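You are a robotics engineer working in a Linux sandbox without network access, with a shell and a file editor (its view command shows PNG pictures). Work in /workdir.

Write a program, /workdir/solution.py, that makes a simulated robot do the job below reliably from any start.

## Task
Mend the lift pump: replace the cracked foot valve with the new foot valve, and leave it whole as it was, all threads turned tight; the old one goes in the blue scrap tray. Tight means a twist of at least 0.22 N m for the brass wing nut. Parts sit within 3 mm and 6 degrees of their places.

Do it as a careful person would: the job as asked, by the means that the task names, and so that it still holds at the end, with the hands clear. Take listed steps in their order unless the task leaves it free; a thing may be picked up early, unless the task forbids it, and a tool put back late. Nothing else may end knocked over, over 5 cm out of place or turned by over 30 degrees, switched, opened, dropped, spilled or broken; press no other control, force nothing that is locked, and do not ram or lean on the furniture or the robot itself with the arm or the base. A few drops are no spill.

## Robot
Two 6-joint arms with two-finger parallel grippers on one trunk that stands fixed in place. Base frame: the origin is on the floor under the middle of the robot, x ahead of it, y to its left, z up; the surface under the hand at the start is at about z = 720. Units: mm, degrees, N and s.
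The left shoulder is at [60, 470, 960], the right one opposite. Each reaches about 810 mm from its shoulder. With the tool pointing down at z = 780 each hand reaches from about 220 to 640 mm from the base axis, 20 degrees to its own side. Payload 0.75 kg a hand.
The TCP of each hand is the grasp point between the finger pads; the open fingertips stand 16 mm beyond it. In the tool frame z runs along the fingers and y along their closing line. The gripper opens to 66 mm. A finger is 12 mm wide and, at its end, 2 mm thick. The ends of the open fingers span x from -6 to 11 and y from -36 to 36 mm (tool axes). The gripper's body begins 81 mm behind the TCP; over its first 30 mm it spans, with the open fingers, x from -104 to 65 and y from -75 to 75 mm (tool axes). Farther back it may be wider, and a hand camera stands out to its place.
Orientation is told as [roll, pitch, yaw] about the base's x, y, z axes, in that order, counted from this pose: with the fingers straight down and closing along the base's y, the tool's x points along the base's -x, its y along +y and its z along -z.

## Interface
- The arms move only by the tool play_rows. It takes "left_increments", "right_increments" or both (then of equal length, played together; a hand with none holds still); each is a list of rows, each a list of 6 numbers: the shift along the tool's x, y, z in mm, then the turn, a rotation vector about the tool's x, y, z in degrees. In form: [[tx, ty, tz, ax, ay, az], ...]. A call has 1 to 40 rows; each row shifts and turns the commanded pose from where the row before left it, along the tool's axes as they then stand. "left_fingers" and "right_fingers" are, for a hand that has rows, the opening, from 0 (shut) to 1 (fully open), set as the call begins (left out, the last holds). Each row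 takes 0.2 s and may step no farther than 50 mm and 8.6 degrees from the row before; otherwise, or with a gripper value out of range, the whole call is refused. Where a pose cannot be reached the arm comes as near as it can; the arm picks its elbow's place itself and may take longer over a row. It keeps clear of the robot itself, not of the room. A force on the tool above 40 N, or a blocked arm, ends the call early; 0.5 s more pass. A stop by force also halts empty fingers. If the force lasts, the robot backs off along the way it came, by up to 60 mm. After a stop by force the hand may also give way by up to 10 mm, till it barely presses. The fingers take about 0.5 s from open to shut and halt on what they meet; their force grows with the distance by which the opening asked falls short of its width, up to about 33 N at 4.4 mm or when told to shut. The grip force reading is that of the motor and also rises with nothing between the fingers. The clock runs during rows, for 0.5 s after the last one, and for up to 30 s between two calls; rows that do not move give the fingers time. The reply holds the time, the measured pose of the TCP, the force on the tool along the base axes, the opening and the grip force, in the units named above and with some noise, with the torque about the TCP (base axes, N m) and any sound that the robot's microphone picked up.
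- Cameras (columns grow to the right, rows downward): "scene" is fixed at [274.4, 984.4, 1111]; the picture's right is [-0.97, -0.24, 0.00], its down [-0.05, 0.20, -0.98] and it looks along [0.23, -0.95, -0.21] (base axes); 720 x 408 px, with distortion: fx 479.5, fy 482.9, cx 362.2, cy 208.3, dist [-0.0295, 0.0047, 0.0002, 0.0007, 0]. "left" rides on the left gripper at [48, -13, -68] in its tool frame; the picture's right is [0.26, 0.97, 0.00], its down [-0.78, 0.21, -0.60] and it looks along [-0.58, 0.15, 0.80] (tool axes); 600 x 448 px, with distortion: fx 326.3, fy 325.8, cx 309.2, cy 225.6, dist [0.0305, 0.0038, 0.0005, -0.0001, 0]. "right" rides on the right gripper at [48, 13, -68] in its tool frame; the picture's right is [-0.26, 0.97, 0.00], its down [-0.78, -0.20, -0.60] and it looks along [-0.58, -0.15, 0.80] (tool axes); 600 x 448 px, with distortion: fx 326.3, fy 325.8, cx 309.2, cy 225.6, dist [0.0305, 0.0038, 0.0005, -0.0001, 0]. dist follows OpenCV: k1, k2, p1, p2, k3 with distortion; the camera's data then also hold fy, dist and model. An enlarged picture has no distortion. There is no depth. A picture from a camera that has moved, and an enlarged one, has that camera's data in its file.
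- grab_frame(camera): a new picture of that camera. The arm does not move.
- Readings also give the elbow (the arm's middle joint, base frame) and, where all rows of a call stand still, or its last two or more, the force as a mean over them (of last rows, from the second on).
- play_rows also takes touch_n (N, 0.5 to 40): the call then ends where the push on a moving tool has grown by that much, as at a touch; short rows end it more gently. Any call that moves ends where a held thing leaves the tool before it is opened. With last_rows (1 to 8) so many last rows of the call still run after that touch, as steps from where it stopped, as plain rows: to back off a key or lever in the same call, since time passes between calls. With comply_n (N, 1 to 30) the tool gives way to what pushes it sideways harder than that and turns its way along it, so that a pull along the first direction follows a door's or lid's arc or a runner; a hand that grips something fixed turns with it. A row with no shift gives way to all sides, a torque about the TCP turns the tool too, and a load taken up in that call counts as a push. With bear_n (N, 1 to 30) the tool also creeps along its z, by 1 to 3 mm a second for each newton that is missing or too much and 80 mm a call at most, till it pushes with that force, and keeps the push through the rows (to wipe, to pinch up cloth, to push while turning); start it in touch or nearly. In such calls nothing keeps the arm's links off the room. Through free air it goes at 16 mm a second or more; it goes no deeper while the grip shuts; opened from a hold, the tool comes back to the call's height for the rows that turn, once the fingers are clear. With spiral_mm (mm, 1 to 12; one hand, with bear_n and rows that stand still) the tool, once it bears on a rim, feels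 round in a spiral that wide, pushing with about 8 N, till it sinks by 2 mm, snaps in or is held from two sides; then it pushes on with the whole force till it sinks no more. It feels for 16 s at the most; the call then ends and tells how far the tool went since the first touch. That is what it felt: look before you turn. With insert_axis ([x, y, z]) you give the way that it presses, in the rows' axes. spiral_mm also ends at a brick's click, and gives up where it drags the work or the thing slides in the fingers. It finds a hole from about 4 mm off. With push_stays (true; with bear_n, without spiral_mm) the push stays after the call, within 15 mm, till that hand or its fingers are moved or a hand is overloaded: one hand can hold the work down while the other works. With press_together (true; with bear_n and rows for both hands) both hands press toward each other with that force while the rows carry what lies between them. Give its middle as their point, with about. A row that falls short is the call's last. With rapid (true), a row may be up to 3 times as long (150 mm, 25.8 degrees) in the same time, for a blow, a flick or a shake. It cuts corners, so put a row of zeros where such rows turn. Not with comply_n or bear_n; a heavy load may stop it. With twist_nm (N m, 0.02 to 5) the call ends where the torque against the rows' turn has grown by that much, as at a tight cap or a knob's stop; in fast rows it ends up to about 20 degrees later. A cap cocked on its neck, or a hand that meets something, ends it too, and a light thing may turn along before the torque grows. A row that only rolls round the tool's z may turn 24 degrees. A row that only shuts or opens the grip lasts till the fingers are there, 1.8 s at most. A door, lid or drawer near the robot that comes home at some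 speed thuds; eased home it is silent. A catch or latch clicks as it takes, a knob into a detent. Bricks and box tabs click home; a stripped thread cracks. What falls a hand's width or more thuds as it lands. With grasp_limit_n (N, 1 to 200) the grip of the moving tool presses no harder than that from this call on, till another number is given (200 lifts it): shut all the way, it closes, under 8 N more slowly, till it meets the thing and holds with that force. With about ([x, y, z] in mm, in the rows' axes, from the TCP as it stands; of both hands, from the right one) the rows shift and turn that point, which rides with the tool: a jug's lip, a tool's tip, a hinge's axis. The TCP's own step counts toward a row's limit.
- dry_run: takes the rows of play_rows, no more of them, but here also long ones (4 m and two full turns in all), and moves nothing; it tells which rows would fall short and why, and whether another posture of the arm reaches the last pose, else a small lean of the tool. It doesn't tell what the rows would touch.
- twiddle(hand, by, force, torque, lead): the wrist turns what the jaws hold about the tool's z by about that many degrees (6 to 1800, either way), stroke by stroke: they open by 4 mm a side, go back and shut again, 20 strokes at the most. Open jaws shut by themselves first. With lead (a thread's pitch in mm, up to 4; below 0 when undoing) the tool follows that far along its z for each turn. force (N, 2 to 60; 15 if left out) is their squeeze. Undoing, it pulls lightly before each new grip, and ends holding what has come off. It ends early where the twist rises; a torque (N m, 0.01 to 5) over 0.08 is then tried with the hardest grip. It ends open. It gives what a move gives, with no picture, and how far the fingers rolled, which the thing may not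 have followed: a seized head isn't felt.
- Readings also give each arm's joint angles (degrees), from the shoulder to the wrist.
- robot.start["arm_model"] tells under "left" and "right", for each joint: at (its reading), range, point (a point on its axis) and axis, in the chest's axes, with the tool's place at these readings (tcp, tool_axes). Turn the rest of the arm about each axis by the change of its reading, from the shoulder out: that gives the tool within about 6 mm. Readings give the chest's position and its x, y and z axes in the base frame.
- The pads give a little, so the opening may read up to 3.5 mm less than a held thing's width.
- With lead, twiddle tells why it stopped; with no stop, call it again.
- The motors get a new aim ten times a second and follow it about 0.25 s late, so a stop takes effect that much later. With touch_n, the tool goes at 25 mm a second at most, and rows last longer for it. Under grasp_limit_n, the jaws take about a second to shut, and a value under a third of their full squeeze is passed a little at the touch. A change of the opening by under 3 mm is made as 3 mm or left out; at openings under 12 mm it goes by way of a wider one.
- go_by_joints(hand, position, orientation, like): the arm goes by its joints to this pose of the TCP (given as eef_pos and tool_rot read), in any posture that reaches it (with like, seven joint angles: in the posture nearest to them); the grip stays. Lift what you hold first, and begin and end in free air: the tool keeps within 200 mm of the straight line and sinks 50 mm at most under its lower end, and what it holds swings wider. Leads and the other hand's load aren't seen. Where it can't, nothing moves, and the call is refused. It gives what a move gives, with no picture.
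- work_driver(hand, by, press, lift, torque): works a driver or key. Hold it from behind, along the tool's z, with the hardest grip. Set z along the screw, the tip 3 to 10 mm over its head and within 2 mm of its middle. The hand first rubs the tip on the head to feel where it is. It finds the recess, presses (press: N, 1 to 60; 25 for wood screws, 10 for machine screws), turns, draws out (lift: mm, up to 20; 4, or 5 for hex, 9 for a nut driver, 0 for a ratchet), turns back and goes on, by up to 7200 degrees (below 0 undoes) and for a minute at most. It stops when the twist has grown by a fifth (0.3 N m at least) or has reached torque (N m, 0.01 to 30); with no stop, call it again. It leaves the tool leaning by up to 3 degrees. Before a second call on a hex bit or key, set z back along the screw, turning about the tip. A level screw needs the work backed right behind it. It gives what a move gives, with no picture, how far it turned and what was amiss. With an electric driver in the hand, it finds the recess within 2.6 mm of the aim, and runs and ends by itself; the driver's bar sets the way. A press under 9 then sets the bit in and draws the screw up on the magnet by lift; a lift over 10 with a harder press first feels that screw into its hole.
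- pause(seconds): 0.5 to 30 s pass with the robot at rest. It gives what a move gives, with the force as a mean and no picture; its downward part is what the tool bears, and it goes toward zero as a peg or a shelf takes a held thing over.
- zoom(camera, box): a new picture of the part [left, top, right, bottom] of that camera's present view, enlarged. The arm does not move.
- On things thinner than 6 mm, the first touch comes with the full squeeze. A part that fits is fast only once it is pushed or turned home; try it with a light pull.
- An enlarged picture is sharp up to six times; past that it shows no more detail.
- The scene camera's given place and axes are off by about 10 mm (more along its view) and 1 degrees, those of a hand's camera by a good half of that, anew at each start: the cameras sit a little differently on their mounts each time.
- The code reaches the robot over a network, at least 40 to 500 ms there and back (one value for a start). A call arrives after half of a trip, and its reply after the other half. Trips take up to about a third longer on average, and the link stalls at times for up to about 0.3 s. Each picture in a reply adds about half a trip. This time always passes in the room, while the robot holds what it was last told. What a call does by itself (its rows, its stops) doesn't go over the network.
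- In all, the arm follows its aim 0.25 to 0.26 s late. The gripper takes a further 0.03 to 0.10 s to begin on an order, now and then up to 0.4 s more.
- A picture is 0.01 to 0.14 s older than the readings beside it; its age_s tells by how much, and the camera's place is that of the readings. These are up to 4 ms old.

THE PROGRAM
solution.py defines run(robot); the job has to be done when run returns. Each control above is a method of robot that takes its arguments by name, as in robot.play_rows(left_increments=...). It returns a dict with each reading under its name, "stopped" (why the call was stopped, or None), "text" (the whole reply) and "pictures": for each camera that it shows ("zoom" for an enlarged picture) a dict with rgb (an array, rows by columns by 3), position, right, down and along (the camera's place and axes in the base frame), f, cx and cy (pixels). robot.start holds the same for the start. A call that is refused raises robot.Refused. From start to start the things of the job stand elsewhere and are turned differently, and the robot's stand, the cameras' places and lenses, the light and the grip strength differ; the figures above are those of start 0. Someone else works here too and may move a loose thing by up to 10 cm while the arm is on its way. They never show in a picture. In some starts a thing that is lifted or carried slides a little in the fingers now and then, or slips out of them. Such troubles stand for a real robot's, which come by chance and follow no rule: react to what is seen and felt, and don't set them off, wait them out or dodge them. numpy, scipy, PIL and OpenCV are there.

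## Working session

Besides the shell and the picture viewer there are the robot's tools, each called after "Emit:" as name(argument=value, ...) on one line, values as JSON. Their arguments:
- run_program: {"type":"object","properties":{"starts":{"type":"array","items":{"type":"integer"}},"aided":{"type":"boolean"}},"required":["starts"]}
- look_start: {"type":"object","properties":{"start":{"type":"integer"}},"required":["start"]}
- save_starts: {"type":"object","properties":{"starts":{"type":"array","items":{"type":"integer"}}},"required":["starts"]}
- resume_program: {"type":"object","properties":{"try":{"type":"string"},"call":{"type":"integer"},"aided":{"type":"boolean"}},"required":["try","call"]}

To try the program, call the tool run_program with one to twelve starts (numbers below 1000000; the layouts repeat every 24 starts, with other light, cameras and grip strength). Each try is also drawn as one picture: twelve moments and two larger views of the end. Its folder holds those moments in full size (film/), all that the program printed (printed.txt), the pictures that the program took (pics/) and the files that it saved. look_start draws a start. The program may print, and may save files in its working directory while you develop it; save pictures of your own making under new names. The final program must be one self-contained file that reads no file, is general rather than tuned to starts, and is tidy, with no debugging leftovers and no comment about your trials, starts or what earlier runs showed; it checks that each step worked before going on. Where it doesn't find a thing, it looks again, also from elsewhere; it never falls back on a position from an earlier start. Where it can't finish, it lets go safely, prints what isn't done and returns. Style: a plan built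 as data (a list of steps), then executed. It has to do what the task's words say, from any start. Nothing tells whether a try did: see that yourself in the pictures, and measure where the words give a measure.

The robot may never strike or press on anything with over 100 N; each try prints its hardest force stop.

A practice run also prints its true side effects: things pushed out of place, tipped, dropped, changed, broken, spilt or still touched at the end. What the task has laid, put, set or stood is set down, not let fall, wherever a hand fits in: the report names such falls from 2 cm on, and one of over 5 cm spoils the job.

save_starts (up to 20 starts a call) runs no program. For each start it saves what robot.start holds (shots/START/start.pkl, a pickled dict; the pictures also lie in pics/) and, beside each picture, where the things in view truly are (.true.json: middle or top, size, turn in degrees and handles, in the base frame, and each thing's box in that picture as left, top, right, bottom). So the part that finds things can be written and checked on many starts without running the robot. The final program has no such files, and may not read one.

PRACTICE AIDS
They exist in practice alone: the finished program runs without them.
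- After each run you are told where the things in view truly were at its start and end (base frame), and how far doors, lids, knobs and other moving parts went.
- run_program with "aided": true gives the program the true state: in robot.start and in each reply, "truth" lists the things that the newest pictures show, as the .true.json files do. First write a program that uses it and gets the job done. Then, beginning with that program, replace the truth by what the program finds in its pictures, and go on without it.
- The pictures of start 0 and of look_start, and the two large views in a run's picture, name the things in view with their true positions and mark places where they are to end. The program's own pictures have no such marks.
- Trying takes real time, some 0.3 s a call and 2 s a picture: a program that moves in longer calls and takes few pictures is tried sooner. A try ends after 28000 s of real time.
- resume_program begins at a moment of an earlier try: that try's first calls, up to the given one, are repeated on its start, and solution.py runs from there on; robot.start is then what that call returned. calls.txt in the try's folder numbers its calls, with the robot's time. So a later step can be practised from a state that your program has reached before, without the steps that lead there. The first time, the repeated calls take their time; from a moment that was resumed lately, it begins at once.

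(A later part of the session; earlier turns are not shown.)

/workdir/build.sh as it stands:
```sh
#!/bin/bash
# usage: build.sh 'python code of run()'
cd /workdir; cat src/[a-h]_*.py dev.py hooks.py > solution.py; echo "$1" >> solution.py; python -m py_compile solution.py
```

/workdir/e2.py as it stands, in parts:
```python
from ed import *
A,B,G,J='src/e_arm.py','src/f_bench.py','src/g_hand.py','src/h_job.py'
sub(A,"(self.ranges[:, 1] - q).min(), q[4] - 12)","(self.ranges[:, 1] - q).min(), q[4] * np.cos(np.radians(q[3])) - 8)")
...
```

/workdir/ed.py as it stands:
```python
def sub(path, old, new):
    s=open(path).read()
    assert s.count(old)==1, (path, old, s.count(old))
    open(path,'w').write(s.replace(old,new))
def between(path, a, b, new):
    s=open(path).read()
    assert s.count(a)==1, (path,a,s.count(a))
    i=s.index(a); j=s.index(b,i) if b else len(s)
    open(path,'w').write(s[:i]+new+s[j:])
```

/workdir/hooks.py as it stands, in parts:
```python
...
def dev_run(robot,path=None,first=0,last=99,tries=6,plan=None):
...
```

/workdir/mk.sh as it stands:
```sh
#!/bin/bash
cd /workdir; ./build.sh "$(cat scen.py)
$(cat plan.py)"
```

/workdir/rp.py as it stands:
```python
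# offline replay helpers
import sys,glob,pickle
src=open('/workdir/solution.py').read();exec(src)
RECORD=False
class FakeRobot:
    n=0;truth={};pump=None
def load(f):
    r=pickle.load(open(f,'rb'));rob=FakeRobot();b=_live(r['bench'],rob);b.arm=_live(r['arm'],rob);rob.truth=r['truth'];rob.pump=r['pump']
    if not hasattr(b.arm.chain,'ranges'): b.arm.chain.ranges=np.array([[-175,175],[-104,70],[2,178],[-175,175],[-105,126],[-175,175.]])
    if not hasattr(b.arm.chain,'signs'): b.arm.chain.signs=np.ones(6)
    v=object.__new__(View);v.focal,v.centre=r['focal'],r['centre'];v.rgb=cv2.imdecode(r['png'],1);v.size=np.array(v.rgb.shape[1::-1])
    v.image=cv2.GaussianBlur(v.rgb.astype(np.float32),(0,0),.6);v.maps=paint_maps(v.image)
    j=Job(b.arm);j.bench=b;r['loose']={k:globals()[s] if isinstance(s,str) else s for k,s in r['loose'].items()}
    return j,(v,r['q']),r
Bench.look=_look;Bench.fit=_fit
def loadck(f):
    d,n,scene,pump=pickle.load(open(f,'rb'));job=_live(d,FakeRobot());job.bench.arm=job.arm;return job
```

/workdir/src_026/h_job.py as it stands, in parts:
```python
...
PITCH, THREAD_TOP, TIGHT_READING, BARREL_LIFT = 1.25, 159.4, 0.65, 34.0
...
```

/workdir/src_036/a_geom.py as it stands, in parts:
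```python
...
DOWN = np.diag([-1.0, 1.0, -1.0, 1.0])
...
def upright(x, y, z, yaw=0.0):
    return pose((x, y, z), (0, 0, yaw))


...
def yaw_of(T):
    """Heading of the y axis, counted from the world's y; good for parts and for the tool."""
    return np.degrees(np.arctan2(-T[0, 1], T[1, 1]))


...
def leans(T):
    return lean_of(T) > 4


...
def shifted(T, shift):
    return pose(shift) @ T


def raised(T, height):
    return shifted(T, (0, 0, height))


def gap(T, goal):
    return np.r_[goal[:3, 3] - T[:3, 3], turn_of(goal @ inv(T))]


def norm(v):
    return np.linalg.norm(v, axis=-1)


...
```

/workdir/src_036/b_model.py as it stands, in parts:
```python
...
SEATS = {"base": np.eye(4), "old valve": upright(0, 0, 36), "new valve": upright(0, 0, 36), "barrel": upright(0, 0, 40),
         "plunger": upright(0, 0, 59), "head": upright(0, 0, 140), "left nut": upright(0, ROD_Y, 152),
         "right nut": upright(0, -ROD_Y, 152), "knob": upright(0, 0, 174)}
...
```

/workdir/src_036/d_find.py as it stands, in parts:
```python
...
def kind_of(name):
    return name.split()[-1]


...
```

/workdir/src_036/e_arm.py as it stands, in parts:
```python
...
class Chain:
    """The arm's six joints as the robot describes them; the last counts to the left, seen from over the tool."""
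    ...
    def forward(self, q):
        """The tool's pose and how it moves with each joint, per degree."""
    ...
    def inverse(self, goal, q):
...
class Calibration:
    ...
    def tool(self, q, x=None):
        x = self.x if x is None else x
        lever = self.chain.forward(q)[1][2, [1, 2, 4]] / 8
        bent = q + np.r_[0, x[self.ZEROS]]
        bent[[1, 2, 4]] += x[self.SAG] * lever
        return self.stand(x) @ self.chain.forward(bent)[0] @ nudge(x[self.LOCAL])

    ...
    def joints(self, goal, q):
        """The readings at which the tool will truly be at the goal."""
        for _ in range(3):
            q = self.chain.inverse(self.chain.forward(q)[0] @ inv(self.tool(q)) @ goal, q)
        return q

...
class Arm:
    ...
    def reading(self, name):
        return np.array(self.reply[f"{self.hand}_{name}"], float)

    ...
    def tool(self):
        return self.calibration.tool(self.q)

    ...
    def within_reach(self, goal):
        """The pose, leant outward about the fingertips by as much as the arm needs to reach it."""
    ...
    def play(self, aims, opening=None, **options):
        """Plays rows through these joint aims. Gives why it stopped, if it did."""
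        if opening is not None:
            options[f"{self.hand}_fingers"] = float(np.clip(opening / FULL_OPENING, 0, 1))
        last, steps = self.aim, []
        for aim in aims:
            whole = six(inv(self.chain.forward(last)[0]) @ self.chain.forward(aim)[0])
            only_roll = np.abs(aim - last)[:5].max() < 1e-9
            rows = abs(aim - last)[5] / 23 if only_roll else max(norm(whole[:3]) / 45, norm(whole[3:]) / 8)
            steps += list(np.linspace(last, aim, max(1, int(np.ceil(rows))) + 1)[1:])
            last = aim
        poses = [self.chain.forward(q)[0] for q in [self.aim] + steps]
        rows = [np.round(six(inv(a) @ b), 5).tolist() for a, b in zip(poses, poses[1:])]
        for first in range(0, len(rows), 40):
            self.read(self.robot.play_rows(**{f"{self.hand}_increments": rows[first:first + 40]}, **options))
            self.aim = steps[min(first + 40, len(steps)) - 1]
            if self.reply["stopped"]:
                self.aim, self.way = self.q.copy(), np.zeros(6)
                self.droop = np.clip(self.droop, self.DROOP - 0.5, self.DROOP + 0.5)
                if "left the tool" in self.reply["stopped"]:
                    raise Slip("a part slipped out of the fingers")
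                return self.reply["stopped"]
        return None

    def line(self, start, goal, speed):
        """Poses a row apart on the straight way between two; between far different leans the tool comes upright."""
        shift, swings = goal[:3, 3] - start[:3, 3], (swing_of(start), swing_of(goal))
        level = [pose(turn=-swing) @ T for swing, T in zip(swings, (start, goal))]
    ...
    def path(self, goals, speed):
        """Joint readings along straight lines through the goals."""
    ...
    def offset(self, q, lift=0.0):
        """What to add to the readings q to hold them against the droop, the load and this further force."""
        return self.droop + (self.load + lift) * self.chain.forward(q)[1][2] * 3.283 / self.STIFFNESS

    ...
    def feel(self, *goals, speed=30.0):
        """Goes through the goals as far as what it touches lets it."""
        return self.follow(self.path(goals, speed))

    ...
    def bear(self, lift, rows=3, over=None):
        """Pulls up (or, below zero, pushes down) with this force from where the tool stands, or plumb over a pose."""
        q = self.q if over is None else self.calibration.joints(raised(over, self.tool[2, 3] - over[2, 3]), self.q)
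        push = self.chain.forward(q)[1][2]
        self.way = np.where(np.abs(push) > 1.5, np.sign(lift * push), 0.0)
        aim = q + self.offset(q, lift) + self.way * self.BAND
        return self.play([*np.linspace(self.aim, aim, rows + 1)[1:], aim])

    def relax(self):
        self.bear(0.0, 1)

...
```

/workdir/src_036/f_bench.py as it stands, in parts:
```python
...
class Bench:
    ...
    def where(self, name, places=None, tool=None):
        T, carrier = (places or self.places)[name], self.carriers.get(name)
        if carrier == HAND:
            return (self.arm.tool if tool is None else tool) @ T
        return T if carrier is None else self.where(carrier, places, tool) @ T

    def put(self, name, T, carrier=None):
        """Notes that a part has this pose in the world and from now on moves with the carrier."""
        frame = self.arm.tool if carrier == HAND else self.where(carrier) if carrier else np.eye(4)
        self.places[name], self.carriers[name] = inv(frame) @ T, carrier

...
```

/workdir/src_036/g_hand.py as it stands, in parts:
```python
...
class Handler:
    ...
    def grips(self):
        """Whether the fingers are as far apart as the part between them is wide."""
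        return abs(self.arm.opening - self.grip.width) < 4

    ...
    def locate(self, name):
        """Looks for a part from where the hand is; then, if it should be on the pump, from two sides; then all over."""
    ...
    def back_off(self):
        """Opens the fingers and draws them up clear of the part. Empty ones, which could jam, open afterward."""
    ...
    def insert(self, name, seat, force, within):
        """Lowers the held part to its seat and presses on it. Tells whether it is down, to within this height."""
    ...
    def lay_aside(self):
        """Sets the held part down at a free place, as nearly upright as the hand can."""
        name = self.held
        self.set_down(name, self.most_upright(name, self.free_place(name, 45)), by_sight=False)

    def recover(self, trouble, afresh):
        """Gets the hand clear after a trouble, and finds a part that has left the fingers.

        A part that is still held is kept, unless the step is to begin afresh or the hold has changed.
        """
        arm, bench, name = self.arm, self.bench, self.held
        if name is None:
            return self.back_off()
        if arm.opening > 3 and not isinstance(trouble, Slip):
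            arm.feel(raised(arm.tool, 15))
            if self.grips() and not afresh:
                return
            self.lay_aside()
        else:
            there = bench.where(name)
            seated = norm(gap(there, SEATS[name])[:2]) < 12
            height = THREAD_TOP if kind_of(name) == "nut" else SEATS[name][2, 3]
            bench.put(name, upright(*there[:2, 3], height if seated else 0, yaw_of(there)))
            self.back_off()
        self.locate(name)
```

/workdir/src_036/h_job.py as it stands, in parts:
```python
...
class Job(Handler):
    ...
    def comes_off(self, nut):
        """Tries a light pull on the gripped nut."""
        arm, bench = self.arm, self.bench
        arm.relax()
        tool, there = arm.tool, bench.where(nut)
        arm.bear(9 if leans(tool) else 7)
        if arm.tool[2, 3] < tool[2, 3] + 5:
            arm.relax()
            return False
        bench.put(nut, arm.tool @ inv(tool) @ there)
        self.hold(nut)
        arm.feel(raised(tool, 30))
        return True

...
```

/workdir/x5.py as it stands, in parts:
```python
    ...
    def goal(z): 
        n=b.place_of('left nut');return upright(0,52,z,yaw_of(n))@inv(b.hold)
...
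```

```bash
cd /workdir && cat > /tmp/a.py <<'EOF'
import sys; sys.path.insert(0,'/workdir')
from rp import *
job=loadck(f'/workdir/runs/038_start103/ck_5.pkl');a=job.arm
def chk(a,pos,rot,j):
    T=np.eye(4);T[:3,:3]=Rot.from_euler("xyz",rot,degrees=True).as_matrix();T=shifted(T@DOWN,pos)
    q=np.array(j)[Chain.USED]*a.chain.signs
    F,J=a.chain.forward(q)
    print('q',q,'gap',gap(F,T),'dq',a.chain.inverse(T,q)-q,'sv',np.linalg.svd(J)[1])
chk(a,[593.3, -126.3, 893.1],[-3.2, 15.5, -158.2],[32.7, 55.1, 0.0, 34.5, 0.2, 74.6, -169.6])
for f in sorted(glob.glob('runs/038_start*/ck_*.pkl')):
    a=loadck(f).arm;print(f[9:],end=' ');chk(a,a.reading('eef_pos'),a.reading('tool_rot'),a.reading('joint angles'));print('      lag',a.aim-a.q,'droop',a.droop,'way',a.way)
EOF
python /tmp/a.py | cut -c1-220 | head -34
```

```text
q [ 32.7  55.1  34.5   0.2  74.6 169.6] gap [-0.46  0.34  0.48  0.04  0.07  0.02] dq [ 0.03 -0.04 -0.02  0.07  0.09 -0.01] sv [13.16 11.62  3.9   1.24  0.68  0.22]
start103/ck_0.pkl q [ 17.4  -4.8  79.9   0.  106.2 -17.2] gap [ 0.21  0.    0.22  0.09  0.01 -0.05] dq [-0.07  0.04 -0.09  0.09  0.03 -0.01] sv [7.7  6.6  5.09 1.08 0.76 0.66]
      lag [0. 0. 0. 0. 0. 0.] droop [ 0.   -0.75  0.4   0.   -0.45  0.  ] way [0. 0. 0. 0. 0. 0.]
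start103/ck_1.pkl q [ 43.2  50.2  35.4   1.3  92.9 -87.6] gap [-0.14 -0.54  0.34 -0.15 -0.01  0.05] dq [ 0.01 -0.05  0.02 -0.12  0.12  0.04] sv [11.61 10.64  4.29  1.12  0.83  0.23]
      lag [ 0.18 -0.16  0.9   0.35 -0.48 -0.2 ] droop [-0.05 -0.63  0.53  0.1  -0.08  0.03] way [ 1.  1. -1.  1. -1. -1.]
start103/ck_2.pkl q [ 58.8  51.3  37.5   0.9  92.7 -72.8] gap [ 0.07 -0.47  0.18 -0.07  0.05 -0.07] dq [-0.03 -0.04  0.04  0.01  0.08 -0.04] sv [11.51 10.53  4.34  1.13  0.84  0.25]
      lag [ 0.13 -2.    2.45  0.62 -1.63  0.03] droop [-0.12 -0.63  0.5   0.1  -0.16 -0.13] way [ 1. -1.  1.  1. -1.  1.]
start103/ck_3.pkl q [ 48.8  -6.  128.    1.   58.3 -63.6] gap [-0.4  -0.16 -0.5  -0.13  0.08 -0.03] dq [ 0.06  0.08  0.03 -0.03  0.04 -0.1 ] sv [9.11 5.78 3.92 1.49 0.7  0.49]
      lag [-0.36 -1.04  0.62  0.55  0.1   0.48] droop [-0.08 -0.47  0.27  0.1   0.02  0.03] way [-1. -1.  1.  1. -1.  1.]
start103/ck_4.pkl q [ 44.9  25.2 113.7  -2.3  22.8  -2.1] gap [-0.17 -0.09  0.35 -0.05  0.04  0.02] dq [ 0.01 -0.06 -0.02  0.02  0.14  0.03] sv [11.79  7.88  4.16  1.48  0.56  0.22]
      lag [ 0.02 -1.11  0.27  0.59 -0.12  0.27] droop [-0.03 -0.51  0.34  0.22 -0.29 -0.3 ] way [ 0. -1.  1.  1.  1.  1.]
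start103/ck_5.pkl q [31.8 44.4 47.   0.4 80.7 -1.8] gap [-0.24 -0.43 -0.61 -0.02  0.14  0.04] dq [-0.05  0.01  0.08  0.07  0.04  0.09] sv [12.01 10.74  4.37  1.22  0.73  0.31]
      lag [-0.08 -2.32  0.83  0.07 -0.9   0.2 ] droop [-0.08 -0.89  0.33  0.24 -0.05  0.05] way [ 0. -1. -1.  0.  1.  0.]
start103/ck_6.pkl q [ 31.7  26.8 112.9   6.4  35.9  58.2] gap [-0.05 -0.08  0.25  0.05  0.05 -0.08] dq [-0.04 -0.04  0.01  0.1   0.05  0.03] sv [11.15  7.3   4.3   1.51  0.57  0.35]
      lag [ 0.45 -0.54  0.53 -0.21  0.76 -1.3 ] droop [ 0.42  0.12 -0.03 -0.03  0.7  -0.77] way [ 0. -1.  1. -1.  1. -1.]
start127/ck_0.pkl q [ 9.7 -4.3 93.1  0.  92.4 -9.6] gap [-0.15  0.25  0.    0.    0.05  0.04] dq [ 0.04  0.01 -0.02  0.01  0.05  0.  ] sv [7.98 6.85 5.15 1.21 0.71 0.67]
      lag [0. 0. 0. 0. 0. 0.] droop [ 0.   -0.75  0.4   0.   -0.45  0.  ] way [0. 0. 0. 0. 0. 0.]
start127/ck_1.pkl q [ 43.2  50.2  35.5   1.2  92.8 -87.4] gap [ 0.34 -0.61 -0.16 -0.15 -0.02 -0.05] dq [-0.02  0.05 -0.06 -0.12  0.1  -0.02] sv [11.61 10.64  4.29  1.12  0.83  0.23]
      lag [ 0.11 -0.35  1.02  0.65 -0.47 -0.11] droop [-0.11 -0.81  0.7   0.15 -0.11  0.17] way [ 1.  1. -1.  1. -1. -1.]
start127/ck_2.pkl q [ 58.7  51.2  39.2   1.   91.6 -72.9] gap [ 0.07 -0.08 -0.2  -0.02 -0.02  0.05] dq [ 0.   -0.    0.04 -0.03 -0.04  0.05] sv [11.52 10.49  4.37  1.14  0.83  0.26]
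      lag [ 0.06 -0.36  0.49  0.82 -0.17  0.31] droop [-0.19 -1.04  0.52  0.15 -0.18  0.09] way [ 1.  1.  1.  1. -1.  1.]
start127/ck_3.pkl q [ 48.8  -6.6 128.1   0.9  58.8 -63.7] gap [ 0.6  -0.16  0.12  0.   -0.   -0.09] dq [-0.12  0.03 -0.06  0.    0.03  0.02] sv [9.08 5.76 3.92 1.49 0.7  0.49]
      lag [-0.19 -0.74  0.6   0.89 -0.18  0.74] droop [-0.03 -0.53  0.28  0.46 -0.08  0.27] way [-1. -1.  1.  1. -1.  1.]
start127/ck_4.pkl q [ 44.5  25.  115.6  -7.4  16.4  -5.5] gap [0.1  0.11 0.03 0.03 0.04 0.02] dq [-0.03  0.01 -0.04  0.24  0.02  0.26] sv [11.96  7.97  4.07  1.47  0.56  0.16]
      lag [ 0.05 -1.37  0.7   2.01 -0.29  1.48] droop [ 0.02 -0.67  0.3   0.58 -0.44 -0.3 ] way [ 0. -1.  1.  1.  1.  1.]
start127/ck_5.pkl q [31.6 45.  45.7  0.7 81.4 -1.6] gap [ 0.2  -0.06 -0.35  0.06  0.05 -0.03] dq [-0.04  0.06 -0.04  0.07 -0.01  0.01] sv [12.02 10.77  4.35  1.21  0.73  0.3 ]
      lag [ 0.15 -2.29  0.77  0.44 -0.68 -0.01] droop [ 0.12 -1.    0.43  0.43 -0.04 -0.08] way [ 0. -1. -1.  0.  1.  0.]
start127/ck_fail5_0.pkl q [ 33.7  65.1  14.   -0.1  92.8 -25.7] gap [ 0.13 -0.39 -0.21 -0.05 -0.04 -0.03] dq [-0.02 -0.5   1.04 -0.07 -0.54 -0.01] sv [12.54 11.42  3.78  1.1   0.82  0.03]
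      lag [ 0.06  0.23  0.84 -1.74 -0.93 33.05] droop [ 0.29 -0.96  0.43  0.19  0.14 -0.54] way [0. 1. 1. 0. 0. 0.]
start127/ck_fail5_1.pkl q [ 35.   54.7  31.3  -0.7  82.9 -93.3] gap [ 0.28 -0.92 -0.12 -0.06  0.03 -0.07] dq [-0.07 -0.05  0.12 -0.04 -0.01  0.  ] sv [12.64 11.36  4.01  1.18  0.75  0.19]
      lag [0. 0. 0. 0. 0. 0.] droop [ 0.29 -0.96  0.43  0.19  0.05 -0.5 ] way [0. 0. 0. 0. 0. 0.]
start151/ck_0.pkl q [ 11.    0.3  86.1   0.   95.  -10.8] gap [ 0.12 -0.03  0.35  0.06 -0.12 -0.06] dq [-0.03 -0.06  0.    0.03 -0.07 -0.03] sv [8.21 7.19 5.16 1.17 0.74 0.64]
      lag [0. 0. 0. 0. 0. 0.] droop [ 0.   -0.75  0.4   0.   -0.45  0.  ] way [0. 0. 0. 0. 0. 0.]
start151/ck_1.pkl q [ 43.1  51.   34.5   1.1  93.8 -87.5] gap [ 0.27 -0.    0.52  0.03  0.03 -0.05] dq [-0.03  0.12 -0.32  0.04  0.21 -0.02] sv [11.57 10.63  4.28  1.11  0.84  0.22]
```

```bash
cd /workdir && cat > /tmp/e.py <<'EOF'
import sys; sys.path.insert(0,'/workdir')
from ed import *
sub('src/h_job.py','''        arm.bear(9 if leans(tool) else 7)
        if arm.tool[2, 3] < tool[2, 3] + 5:
            arm.relax()
            return False
''','''        for rise in (4, 11):
            arm.bear(9 if leans(tool) else 7)
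            if arm.tool[2, 3] < tool[2, 3] + rise:
                arm.relax()
                return False
''')
sub('src/h_job.py','"""Tries a light pull on the gripped nut."""','"""Tries a light pull on the gripped nut, and lifts it away if it keeps following."""')
sub('src/e_arm.py','''        q = self.q if over is None else self.calibration.joints(raised(over, self.tool[2, 3] - over[2, 3]), self.q)
''','''        start = self.tool if over is None else raised(over, self.tool[2, 3] - over[2, 3])
        q = self.calibration.joints(self.within_reach(start), self.q)
''')
sub('src/e_arm.py','''                return self.reply["stopped"]
        return None
''','''                return self.reply["stopped"]
            if "out of reach" in self.reply["text"]:
                self.aim, self.way = self.q + self.offset(self.q), np.zeros(6)
                return "out of reach"
        return None
''')
sub('src/e_arm.py','''        """The readings at which the tool will truly be at the goal."""
''','''        """The readings near q, but with the elbow bent, at which the tool will truly be at the goal."""
        q = np.r_[q[:2], max(q[2], 25), q[3:]]
''')
between('src/g_hand.py','    def recover(self, trouble, afresh):',None,'''    def rises(self):
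        """Lifts the hand a little. Tells whether what it holds has let it."""
        before = self.arm.tool
        self.arm.feel(raised(before, 22))
        return self.arm.tool[2, 3] > before[2, 3] + 7

    def recover(self, trouble, afresh):
        """Gets the hand clear after a trouble, and finds a part that has left the fingers or is stuck fast.

        A part that is still held is kept, unless the step is to begin afresh or the hold has changed.
        """
        bench, name = self.bench, self.held
        if name is None:
            return self.back_off()
        if self.arm.opening > 3 and not isinstance(trouble, Slip) and self.rises():
            if self.grips() and not afresh:
                return
            self.lay_aside()
        else:
            there = bench.where(name)
            seated = norm(gap(there, SEATS[name])[:2]) < 12
            height = THREAD_TOP if kind_of(name) == "nut" else SEATS[name][2, 3]
            bench.put(name, upright(*there[:2, 3], height if seated else 0, yaw_of(there)))
            self.back_off()
        self.locate(name)
''')
EOF
python /tmp/e.py; grep -h "out of reach\|short by" runs/03[3-8]*/log.txt | sed -E 's/[0-9.]+/N/g' | sort | uniq -c; grep -c "out of reach" runs/03[3-8]*/log.txt | grep -v ":0"
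```

```text
      4    [N] play_rows: right hand out of reach, approached as far as the arm can: row N (row N: the arm is stretched; short by N mm and N degrees)
runs/038_start103/log.txt:1
runs/038_start127/log.txt:2
runs/038_start151/log.txt:1
```

```bash
cd /workdir && cat > plan.py <<'EOF'
def run(robot):
    dev_run(robot)
EOF
./mk.sh
```

```text
(no output)
```

Emit:
run_program(starts=[127,151,175,199,223,247,98,71,68,64,65,66], aided=true)

```text
start 127: the program ran to its end; ended at 1956 s after 1168 calls; force stops 0; side effects: none; picture: runs/039_start127/film.png
truly, at the start (base frame, mm): new foot valve middle [416.0, -46.0, 732.0], turned 129.0 degrees; pump barrel middle [539.0, -143.0, 810.0], turned -135.0 degrees; pump head middle [555.0, -159.0, 872.0], turned -135.0 degrees; brass wing nut middle [592.0, -122.0, 884.0], turned -135.0 degrees; brass wing nut middle [518.0, -196.0, 884.0], turned -135.0 degrees; red pump knob middle [555.0, -159.0, 913.0], turned -135.0 degrees; blue scrap tray top [276.0, -332.0, 724.0], turned -135.0 degrees; blue scrap tray middle [276.0, -332.0, 734.0], turned -135.0 degrees
truly, at the end (base frame, mm): new foot valve middle [554.0, -160.0, 767.0], turned -158.0 degrees; pump barrel middle [538.0, -143.0, 810.0], turned -133.0 degrees; pump plunger middle [555.0, -159.0, 844.0], turned -134.0 degrees; pump head middle [555.0, -159.0, 872.0], turned -136.0 degrees; brass wing nut middle [592.0, -122.0, 885.0], turned 63.0 degrees; brass wing nut middle [518.0, -196.0, 884.0], turned 177.0 degrees; red pump knob middle [555.0, -159.0, 913.0], turned 168.0 degrees; cracked foot valve middle [279.0, -336.0, 736.0], turned 150.0 degrees; blue scrap tray top [276.0, -332.0, 724.0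], turned -135.0 degrees; blue scrap tray middle [276.0, -332.0, 734.0], turned -135.0 degrees; leaflet middle [793.0, -250.0, 853.0], turned -136.0 degrees
trouble 11 a part slipped out of the fingers
done

start 151: the program ran to its end; ended at 2223 s after 1229 calls; force stops 0; side effects: none; picture: runs/039_start151/film.png
truly, at the start (base frame, mm): new foot valve middle [416.0, -46.0, 732.0], turned 129.0 degrees; pump barrel middle [539.0, -143.0, 810.0], turned -135.0 degrees; pump plunger middle [555.0, -159.0, 844.0], turned -135.0 degrees; pump head middle [555.0, -159.0, 872.0], turned -135.0 degrees; brass wing nut middle [592.0, -122.0, 884.0], turned -135.0 degrees; brass wing nut middle [518.0, -196.0, 884.0], turned -135.0 degrees; red pump knob middle [555.0, -159.0, 913.0], turned -135.0 degrees; blue scrap tray middle [276.0, -332.0, 734.0], turned -135.0 degrees
truly, at the end (base frame, mm): new foot valve middle [556.0, -159.0, 767.0], turned 177.0 degrees; pump barrel middle [538.0, -144.0, 810.0], turned -133.0 degrees; pump plunger middle [555.0, -160.0, 845.0], turned -133.0 degrees; pump head middle [555.0, -159.0, 872.0], turned -135.0 degrees; brass wing nut middle [592.0, -122.0, 884.0], turned -16.0 degrees; brass wing nut middle [518.0, -196.0, 884.0], turned -124.0 degrees; red pump knob middle [554.0, -159.0, 913.0], turned -65.0 degrees; cracked foot valve middle [287.0, -334.0, 736.0], turned 165.0 degrees; leaflet middle [793.0, -250.0, 853.0], turned -136.0 degrees; blue scrap tray middle [276.0, -332.0, 734.0], turned -135.0 degrees
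trouble 7 the hand could not be lined up with the barrel
trouble 7 the hand could not be lined up with the barrel
trouble 17 the knob does not lie as it seemed to
done

start 175: the program ran to its end; ended at 1917 s after 1025 calls; force stops 0; side effects: none; picture: runs/039_start175/film.png
truly, at the start (base frame, mm): new foot valve middle [416.0, -46.0, 732.0], turned 129.0 degrees; pump barrel middle [539.0, -143.0, 810.0], turned -135.0 degrees; pump head middle [555.0, -159.0, 872.0], turned -135.0 degrees; brass wing nut middle [592.0, -122.0, 884.0], turned -135.0 degrees; brass wing nut middle [518.0, -196.0, 884.0], turned -135.0 degrees; red pump knob middle [555.0, -159.0, 913.0], turned -135.0 degrees; blue scrap tray top [276.0, -332.0, 724.0], turned -135.0 degrees; blue scrap tray middle [276.0, -332.0, 734.0], turned -135.0 degrees
truly, at the end (base frame, mm): new foot valve middle [555.0, -161.0, 767.0], turned -168.0 degrees; pump barrel middle [539.0, -144.0, 810.0], turned -134.0 degrees; pump plunger middle [556.0, -160.0, 845.0], turned -127.0 degrees; pump head middle [555.0, -159.0, 872.0], turned -135.0 degrees; brass wing nut middle [592.0, -122.0, 885.0], turned 89.0 degrees; brass wing nut middle [518.0, -196.0, 884.0], turned -65.0 degrees; red pump knob middle [555.0, -159.0, 913.0], turned -133.0 degrees; cracked foot valve middle [286.0, -335.0, 736.0], turned 149.0 degrees; blue scrap tray top [276.0, -332.0, 724.0], turned -135.0 degrees; blue scrap tray middle [276.0, -332.0, 734.0], turned -135.0 degrees; leaflet middle [793.0, -250.0, 853.0], turned -136.0 degrees
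trouble 6 the fingers slid off the right nut
done

start 199: the program ran to its end; ended at 2021 s after 1183 calls; force stops 0; side effects: none; picture: runs/039_start199/film.png
truly, at the start (base frame, mm): new foot valve middle [416.0, -46.0, 732.0], turned 129.0 degrees; pump barrel middle [539.0, -143.0, 810.0], turned -135.0 degrees; pump plunger middle [555.0, -159.0, 844.0], turned -135.0 degrees; pump head middle [555.0, -159.0, 872.0], turned -135.0 degrees; brass wing nut middle [592.0, -122.0, 884.0], turned -135.0 degrees; brass wing nut middle [518.0, -196.0, 884.0], turned -135.0 degrees; red pump knob middle [555.0, -159.0, 913.0], turned -135.0 degrees; blue scrap tray top [276.0, -332.0, 724.0], turned -135.0 degrees; blue scrap tray middle [276.0, -332.0, 734.0], turned -135.0 degrees
truly, at the end (base frame, mm): new foot valve middle [553.0, -159.0, 767.0], turned 172.0 degrees; pump barrel middle [538.0, -144.0, 810.0], turned -132.0 degrees; pump plunger middle [555.0, -159.0, 845.0], turned -132.0 degrees; pump head middle [555.0, -159.0, 872.0], turned -135.0 degrees; brass wing nut middle [592.0, -122.0, 884.0], turned 149.0 degrees; brass wing nut middle [518.0, -196.0, 884.0], turned -168.0 degrees; red pump knob middle [554.0, -159.0, 913.0], turned 151.0 degrees; cracked foot valve middle [283.0, -335.0, 736.0], turned 167.0 degrees; blue scrap tray top [276.0, -332.0, 724.0], turned -135.0 degrees; blue scrap tray middle [276.0, -332.0, 734.0], turned -135.0 degrees; leaflet middle [793.0, -250.0, 853.0], turned -136.0 degrees
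trouble 10 the barrel and its head are not down
trouble 11 a part slipped out of the fingers
trouble 15 the fingers slid off the left nut
done

start 223: the program ran to its end; ended at 1937 s after 1083 calls; force stops 0; side effects: none; picture: runs/039_start223/film.png
truly, at the start (base frame, mm): new foot valve middle [416.0, -46.0, 732.0], turned 129.0 degrees; pump barrel middle [539.0, -143.0, 810.0], turned -135.0 degrees; pump plunger middle [555.0, -159.0, 844.0], turned -135.0 degrees; pump head middle [555.0, -159.0, 872.0], turned -135.0 degrees; brass wing nut middle [592.0, -122.0, 884.0], turned -135.0 degrees; brass wing nut middle [518.0, -196.0, 884.0], turned -135.0 degrees; red pump knob middle [555.0, -159.0, 913.0], turned -135.0 degrees; blue scrap tray middle [276.0, -332.0, 734.0], turned -135.0 degrees
truly, at the end (base frame, mm): new foot valve middle [554.0, -160.0, 767.0], turned 88.0 degrees; pump barrel middle [538.0, -144.0, 810.0], turned -131.0 degrees; pump plunger middle [556.0, -160.0, 845.0], turned -124.0 degrees; pump head middle [554.0, -160.0, 872.0], turned -135.0 degrees; brass wing nut middle [592.0, -122.0, 885.0], turned 96.0 degrees; brass wing nut middle [518.0, -196.0, 884.0], turned -176.0 degrees; red pump knob middle [555.0, -160.0, 913.0], turned 162.0 degrees; cracked foot valve middle [295.0, -315.0, 736.0], turned -120.0 degrees; blue scrap tray top [276.0, -332.0, 724.0], turned -135.0 degrees; blue scrap tray middle [276.0, -332.0, 734.0], turned -135.0 degrees; leaflet middle [793.0, -250.0, 853.0], turned -136.0 degrees
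done

start 247: the program ran to its end; ended at 2746 s after 1252 calls; force stops 0; side effects: none; picture: runs/039_start247/film.png
truly, at the start (base frame, mm): new foot valve middle [416.0, -46.0, 732.0], turned 129.0 degrees; pump barrel middle [539.0, -143.0, 810.0], turned -135.0 degrees; pump head middle [555.0, -159.0, 872.0], turned -135.0 degrees; brass wing nut middle [592.0, -122.0, 884.0], turned -135.0 degrees; brass wing nut middle [518.0, -196.0, 884.0], turned -135.0 degrees; red pump knob middle [555.0, -159.0, 913.0], turned -135.0 degrees; blue scrap tray top [276.0, -332.0, 724.0], turned -135.0 degrees; blue scrap tray middle [276.0, -332.0, 734.0], turned -135.0 degrees
truly, at the end (base frame, mm): new foot valve middle [554.0, -160.0, 767.0], turned -159.0 degrees; pump barrel middle [540.0, -143.0, 810.0], turned -135.0 degrees; pump plunger middle [555.0, -159.0, 845.0], turned -130.0 degrees; pump head middle [554.0, -159.0, 872.0], turned -135.0 degrees; brass wing nut middle [592.0, -122.0, 884.0], turned 137.0 degrees; brass wing nut middle [518.0, -196.0, 884.0], turned -28.0 degrees; red pump knob middle [554.0, -159.0, 913.0], turned -163.0 degrees; cracked foot valve middle [283.0, -338.0, 736.0], turned 151.0 degrees; blue scrap tray top [276.0, -332.0, 724.0], turned -135.0 degrees; blue scrap tray middle [276.0, -332.0, 734.0], turned -135.0 degrees; leaflet middle [793.0, -250.0, 853.0], turned -136.0 degrees
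trouble 6 a part slipped out of the fingers
trouble 7 a part slipped out of the fingers
trouble 11 a part slipped out of the fingers
trouble 11 a part slipped out of the fingers
done

start 98: the program ran to its end; ended at 1479 s after 868 calls; force stops 0; side effects: none; picture: runs/039_start98/film.png
truly, at the start (base frame, mm): new foot valve middle [391.0, 263.0, 732.0], turned 102.0 degrees; pump barrel middle [532.0, 280.0, 810.0], turned -90.0 degrees; pump head middle [555.0, 280.0, 872.0], turned -90.0 degrees; brass wing nut middle [555.0, 332.0, 884.0], turned -90.0 degrees; brass wing nut middle [555.0, 228.0, 884.0], turned -90.0 degrees; red pump knob middle [555.0, 280.0, 913.0], turned -90.0 degrees; blue scrap tray top [480.0, -40.0, 724.0], turned -90.0 degrees; blue scrap tray middle [480.0, -40.0, 734.0], turned -90.0 degrees
truly, at the end (base frame, mm): pump barrel middle [530.0, 281.0, 810.0], turned -90.0 degrees; pump plunger middle [555.0, 280.0, 845.0], turned -89.0 degrees; pump head middle [556.0, 280.0, 872.0], turned -90.0 degrees; brass wing nut middle [555.0, 332.0, 884.0], turned -8.0 degrees; brass wing nut middle [555.0, 228.0, 884.0], turned -48.0 degrees; red pump knob middle [556.0, 279.0, 913.0], turned -93.0 degrees; cracked foot valve middle [488.0, -27.0, 736.0], turned -105.0 degrees; brass bush middle [375.0, -546.0, 731.0], turned -90.0 degrees; brass bush middle [445.0, -540.0, 731.0], turned -90.0 degrees; pale roller middle [570.0, -547.0, 793.0], turned -90.0 degrees; brass bush middle [375.0, -614.0, 731.0], turned -90.0 degrees; brass bush middle [445.0, -608.0, 731.0], turned -90.0 degrees; pale roller middle [570.0, -625.0, 793.0], turned -90.0 degrees; brass bush middle [375.0, -682.0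, 731.0], turned -90.0 degrees; brass bush middle [445.0, -676.0, 731.0], turned -90.0 degrees; roller holder middle [570.0, -625.0, 734.0], turned -90.0 degrees
trouble 7 a part slipped out of the fingers
trouble 10 the barrel is not in the fingers as it should be
trouble 10 the barrel is not in the fingers as it should be
trouble 10 the barrel is not in the fingers as it should be
trouble 10 the barrel is not in the fingers as it should be
done

start 71: the program ran to its end; ended at 1446 s after 719 calls; force stops 0; side effects: none; picture: runs/039_start71/film.png
truly, at the start (base frame, mm): new foot valve middle [351.0, 274.0, 732.0], turned 95.0 degrees; pump barrel middle [532.0, 280.0, 810.0], turned -90.0 degrees; pump plunger middle [555.0, 280.0, 844.0], turned -90.0 degrees; pump head middle [555.0, 280.0, 872.0], turned -90.0 degrees; brass wing nut middle [555.0, 332.0, 884.0], turned -90.0 degrees; brass wing nut middle [555.0, 228.0, 884.0], turned -90.0 degrees; red pump knob middle [555.0, 280.0, 913.0], turned -90.0 degrees; blue scrap tray top [480.0, -40.0, 724.0], turned -90.0 degrees; blue scrap tray middle [480.0, -40.0, 734.0], turned -90.0 degrees
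truly, at the end (base frame, mm): pump barrel middle [531.0, 281.0, 810.0], turned -90.0 degrees; pump plunger middle [554.0, 281.0, 844.0], turned -91.0 degrees; pump head middle [555.0, 280.0, 872.0], turned -90.0 degrees; brass wing nut middle [555.0, 332.0, 884.0], turned 34.0 degrees; brass wing nut middle [555.0, 228.0, 884.0], turned -117.0 degrees; red pump knob middle [555.0, 280.0, 913.0], turned -89.0 degrees; cracked foot valve middle [481.0, -58.0, 736.0], turned 75.0 degrees; blue scrap tray top [480.0, -40.0, 724.0], turned -90.0 degrees; brass bush middle [375.0, -546.0, 731.0], turned -90.0 degrees; brass bush middle [445.0, -540.0, 731.0], turned -90.0 degrees; pale roller middle [570.0, -547.0, 793.0], turned -90.0 degrees; brass bush middle [375.0, -614.0, 731.0], turned -90.0 degrees; brass bush middle [445.0, -608.0, 731.0], turned -90.0 degrees; pale roller middle [570.0, -625.0, 793.0], turned -90.0 degrees; brass bush middle [375.0, -682.0, 731.0], turned -90.0 degrees; brass bush middle [445.0, -676.0, 731.0], turned -90.0 degrees
done

start 68: the program ran to its end; ended at 1348 s after 718 calls; force stops 0; side effects: none; picture: runs/039_start68/film.png
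truly, at the start (base frame, mm): new foot valve middle [303.0, 236.0, 732.0], turned 156.0 degrees; pump barrel middle [432.0, 280.0, 810.0], turned -90.0 degrees; pump head middle [455.0, 280.0, 872.0], turned -90.0 degrees; brass wing nut middle [455.0, 332.0, 884.0], turned -90.0 degrees; brass wing nut middle [455.0, 228.0, 884.0], turned -90.0 degrees; red pump knob middle [455.0, 280.0, 913.0], turned -90.0 degrees; blue scrap tray top [380.0, -40.0, 724.0], turned -90.0 degrees; pale roller middle [470.0, -547.0, 793.0], turned -90.0 degrees; pale roller middle [470.0, -625.0, 793.0], turned -90.0 degrees; brass bush middle [345.0, -540.0, 731.0], turned -90.0 degrees; brass bush middle [275.0, -546.0, 731.0], turned -90.0 degrees; brass bush middle [345.0, -608.0, 731.0], turned -90.0 degrees; roller holder middle [470.0, -625.0, 734.0], turned -90.0 degrees; dark king roller middle [470.0, -703.0, 805.0], turned -90.0 degrees; brass bush middle [275.0, -614.0, 731.0], turned -90.0 degrees; brass bush middle [345.0, -676.0, 731.0], turned -90.0 degrees
truly, at the end (base frame, mm): pump barrel middle [431.0, 279.0, 810.0], turned -91.0 degrees; pump plunger middle [454.0, 279.0, 844.0], turned -92.0 degrees; pump head middle [454.0, 280.0, 872.0], turned -90.0 degrees; brass wing nut middle [455.0, 332.0, 884.0], turned 12.0 degrees; brass wing nut middle [455.0, 228.0, 884.0], turned -61.0 degrees; red pump knob middle [454.0, 279.0, 913.0], turned -98.0 degrees; cracked foot valve middle [379.0, -27.0, 736.0], turned 179.0 degrees; blue scrap tray top [380.0, -40.0, 724.0], turned -90.0 degrees; pale roller middle [470.0, -547.0, 793.0], turned -90.0 degrees; pale roller middle [470.0, -625.0, 793.0], turned -90.0 degrees; brass bush middle [345.0, -540.0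, 731.0], turned -90.0 degrees; brass bush middle [275.0, -546.0, 731.0], turned -90.0 degrees; brass bush middle [345.0, -608.0, 731.0], turned -90.0 degrees; roller holder middle [470.0, -625.0, 734.0], turned -90.0 degrees; dark king roller middle [470.0, -703.0, 805.0], turned -90.0 degrees; brass bush middle [275.0, -614.0, 731.0], turned -90.0 degrees
done

start 64: the program ran to its end; ended at 1174 s after 693 calls; force stops 0; side effects: none; picture: runs/039_start64/film.png
truly, at the start (base frame, mm): new foot valve middle [351.0, 443.0, 732.0], turned 23.0 degrees; pump barrel middle [432.0, 280.0, 810.0], turned -90.0 degrees; pump head middle [455.0, 280.0, 872.0], turned -90.0 degrees; brass wing nut middle [455.0, 332.0, 884.0], turned -90.0 degrees; brass wing nut middle [455.0, 228.0, 884.0], turned -90.0 degrees; red pump knob middle [455.0, 280.0, 913.0], turned -90.0 degrees; blue scrap tray top [380.0, -40.0, 724.0], turned -90.0 degrees; pale roller middle [470.0, -547.0, 793.0], turned -90.0 degrees; pale roller middle [470.0, -625.0, 793.0], turned -90.0 degrees; brass bush middle [345.0, -540.0, 731.0], turned -90.0 degrees; brass bush middle [275.0, -546.0, 731.0], turned -90.0 degrees; brass bush middle [345.0, -608.0, 731.0], turned -90.0 degrees; roller holder middle [470.0, -625.0, 734.0], turned -90.0 degrees; dark king roller middle [470.0, -703.0, 805.0], turned -90.0 degrees; brass bush middle [275.0, -614.0, 731.0], turned -90.0 degrees; brass bush middle [345.0, -676.0, 731.0], turned -90.0 degrees
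truly, at the end (base frame, mm): pump barrel middle [433.0, 280.0, 810.0], turned -90.0 degrees; pump plunger middle [456.0, 281.0, 844.0], turned -89.0 degrees; pump head middle [456.0, 280.0, 872.0], turned -90.0 degrees; brass wing nut middle [455.0, 332.0, 884.0], turned 19.0 degrees; brass wing nut middle [455.0, 228.0, 884.0], turned -76.0 degrees; red pump knob middle [456.0, 281.0, 913.0], turned -91.0 degrees; cracked foot valve middle [374.0, -23.0, 736.0], turned 179.0 degrees; blue scrap tray top [380.0, -40.0, 724.0], turned -90.0 degrees; pale roller middle [470.0, -547.0, 793.0], turned -90.0 degrees; pale roller middle [470.0, -625.0, 793.0], turned -90.0 degrees; brass bush middle [345.0, -540.0, 731.0], turned -90.0 degrees; brass bush middle [275.0, -546.0, 731.0], turned -90.0 degrees; brass bush middle [345.0, -608.0, 731.0], turned -90.0 degrees; roller holder middle [470.0, -625.0, 734.0], turned -90.0 degrees; dark king roller middle [470.0, -703.0, 805.0], turned -90.0 degrees; brass bush middle [275.0, -614.0, 731.0], turned -90.0 degrees
done

start 65: the program ran to its end; ended at 1192 s after 614 calls; force stops 0; side effects: none; picture: runs/039_start65/film.png
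truly, at the start (base frame, mm): new foot valve middle [399.0, 271.0, 732.0], turned -156.0 degrees; pump barrel middle [532.0, 280.0, 810.0], turned -90.0 degrees; pump head middle [555.0, 280.0, 872.0], turned -90.0 degrees; brass wing nut middle [555.0, 332.0, 884.0], turned -90.0 degrees; brass wing nut middle [555.0, 228.0, 884.0], turned -90.0 degrees; red pump knob middle [555.0, 280.0, 913.0], turned -90.0 degrees; blue scrap tray top [480.0, -40.0, 724.0], turned -90.0 degrees; blue scrap tray middle [480.0, -40.0, 734.0], turned -90.0 degrees
truly, at the end (base frame, mm): new foot valve middle [553.0, 280.0, 768.0], turned -158.0 degrees; pump barrel middle [373.0, 518.0, 770.0], turned -47.0 degrees; pump plunger middle [387.0, 538.0, 801.0], turned -47.0 degrees; pump head middle [386.0, 541.0, 832.0], turned -36.0 degrees; brass wing nut middle [516.0, 458.0, 733.0], turned -31.0 degrees; brass wing nut middle [419.0, 162.0, 733.0], turned -74.0 degrees; red pump knob middle [413.0, 399.0, 738.0], turned -82.0 degrees; cracked foot valve middle [481.0, -28.0, 736.0], turned -103.0 degrees; brass bush middle [375.0, -546.0, 731.0], turned -90.0 degrees; brass bush middle [445.0, -540.0, 731.0], turned -90.0 degrees; pale roller middle [570.0, -547.0, 793.0], turned -90.0 degrees; brass bush middle [375.0, -614.0, 731.0], turned -90.0 degrees; brass bush middle [445.0, -608.0, 731.0], turned -90.0 degrees; pale roller middle [570.0, -625.0, 793.0], turned -90.0 degrees; brass bush middle [375.0, -682.0, 731.0], turned -90.0 degrees; brass bush middle [445.0, -676.0, 731.0], turned -90.0 degrees
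trouble 10 a part slipped out of the fingers
trouble 10 the hand could not be lined up with the barrel
trouble 10 the hand could not be lined up with the barrel
trouble 10 the hand could not be lined up with the barrel
trouble 10 the hand could not be lined up with the barrel
trouble 10 the hand could not be lined up with the barrel
failed 10 put the barrel back with its head and plunger

start 66: the program ran to its end; ended at 1500 s after 849 calls; force stops 0; side effects: none; picture: runs/039_start66/film.png
truly, at the start (base frame, mm): new foot valve middle [433.0, 305.0, 732.0], turned -167.0 degrees; pump barrel middle [532.0, 280.0, 810.0], turned -90.0 degrees; pump plunger middle [555.0, 280.0, 844.0], turned -90.0 degrees; pump head middle [555.0, 280.0, 872.0], turned -90.0 degrees; brass wing nut middle [555.0, 332.0, 884.0], turned -90.0 degrees; brass wing nut middle [555.0, 228.0, 884.0], turned -90.0 degrees; red pump knob middle [555.0, 280.0, 913.0], turned -90.0 degrees; blue scrap tray top [480.0, -40.0, 724.0], turned -90.0 degrees; blue scrap tray middle [480.0, -40.0, 734.0], turned -90.0 degrees
truly, at the end (base frame, mm): pump barrel middle [531.0, 280.0, 810.0], turned -89.0 degrees; pump plunger middle [554.0, 281.0, 844.0], turned -90.0 degrees; pump head middle [554.0, 280.0, 872.0], turned -90.0 degrees; brass wing nut middle [555.0, 332.0, 884.0], turned -79.0 degrees; brass wing nut middle [555.0, 228.0, 884.0], turned -91.0 degrees; red pump knob middle [554.0, 281.0, 913.0], turned -92.0 degrees; cracked foot valve middle [486.0, -28.0, 736.0], turned -106.0 degrees; blue scrap tray top [480.0, -40.0, 724.0], turned -90.0 degrees; brass bush middle [375.0, -546.0, 731.0], turned -90.0 degrees; brass bush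 middle [445.0, -540.0, 731.0], turned -90.0 degrees; pale roller middle [570.0, -547.0, 793.0], turned -90.0 degrees; brass bush middle [375.0, -614.0, 731.0], turned -90.0 degrees; brass bush middle [445.0, -608.0, 731.0], turned -90.0 degrees; pale roller middle [570.0, -625.0, 793.0], turned -90.0 degrees; brass bush middle [375.0, -682.0, 731.0], turned -90.0 degrees; brass bush middle [445.0, -676.0, 731.0], turned -90.0 degrees
done
```

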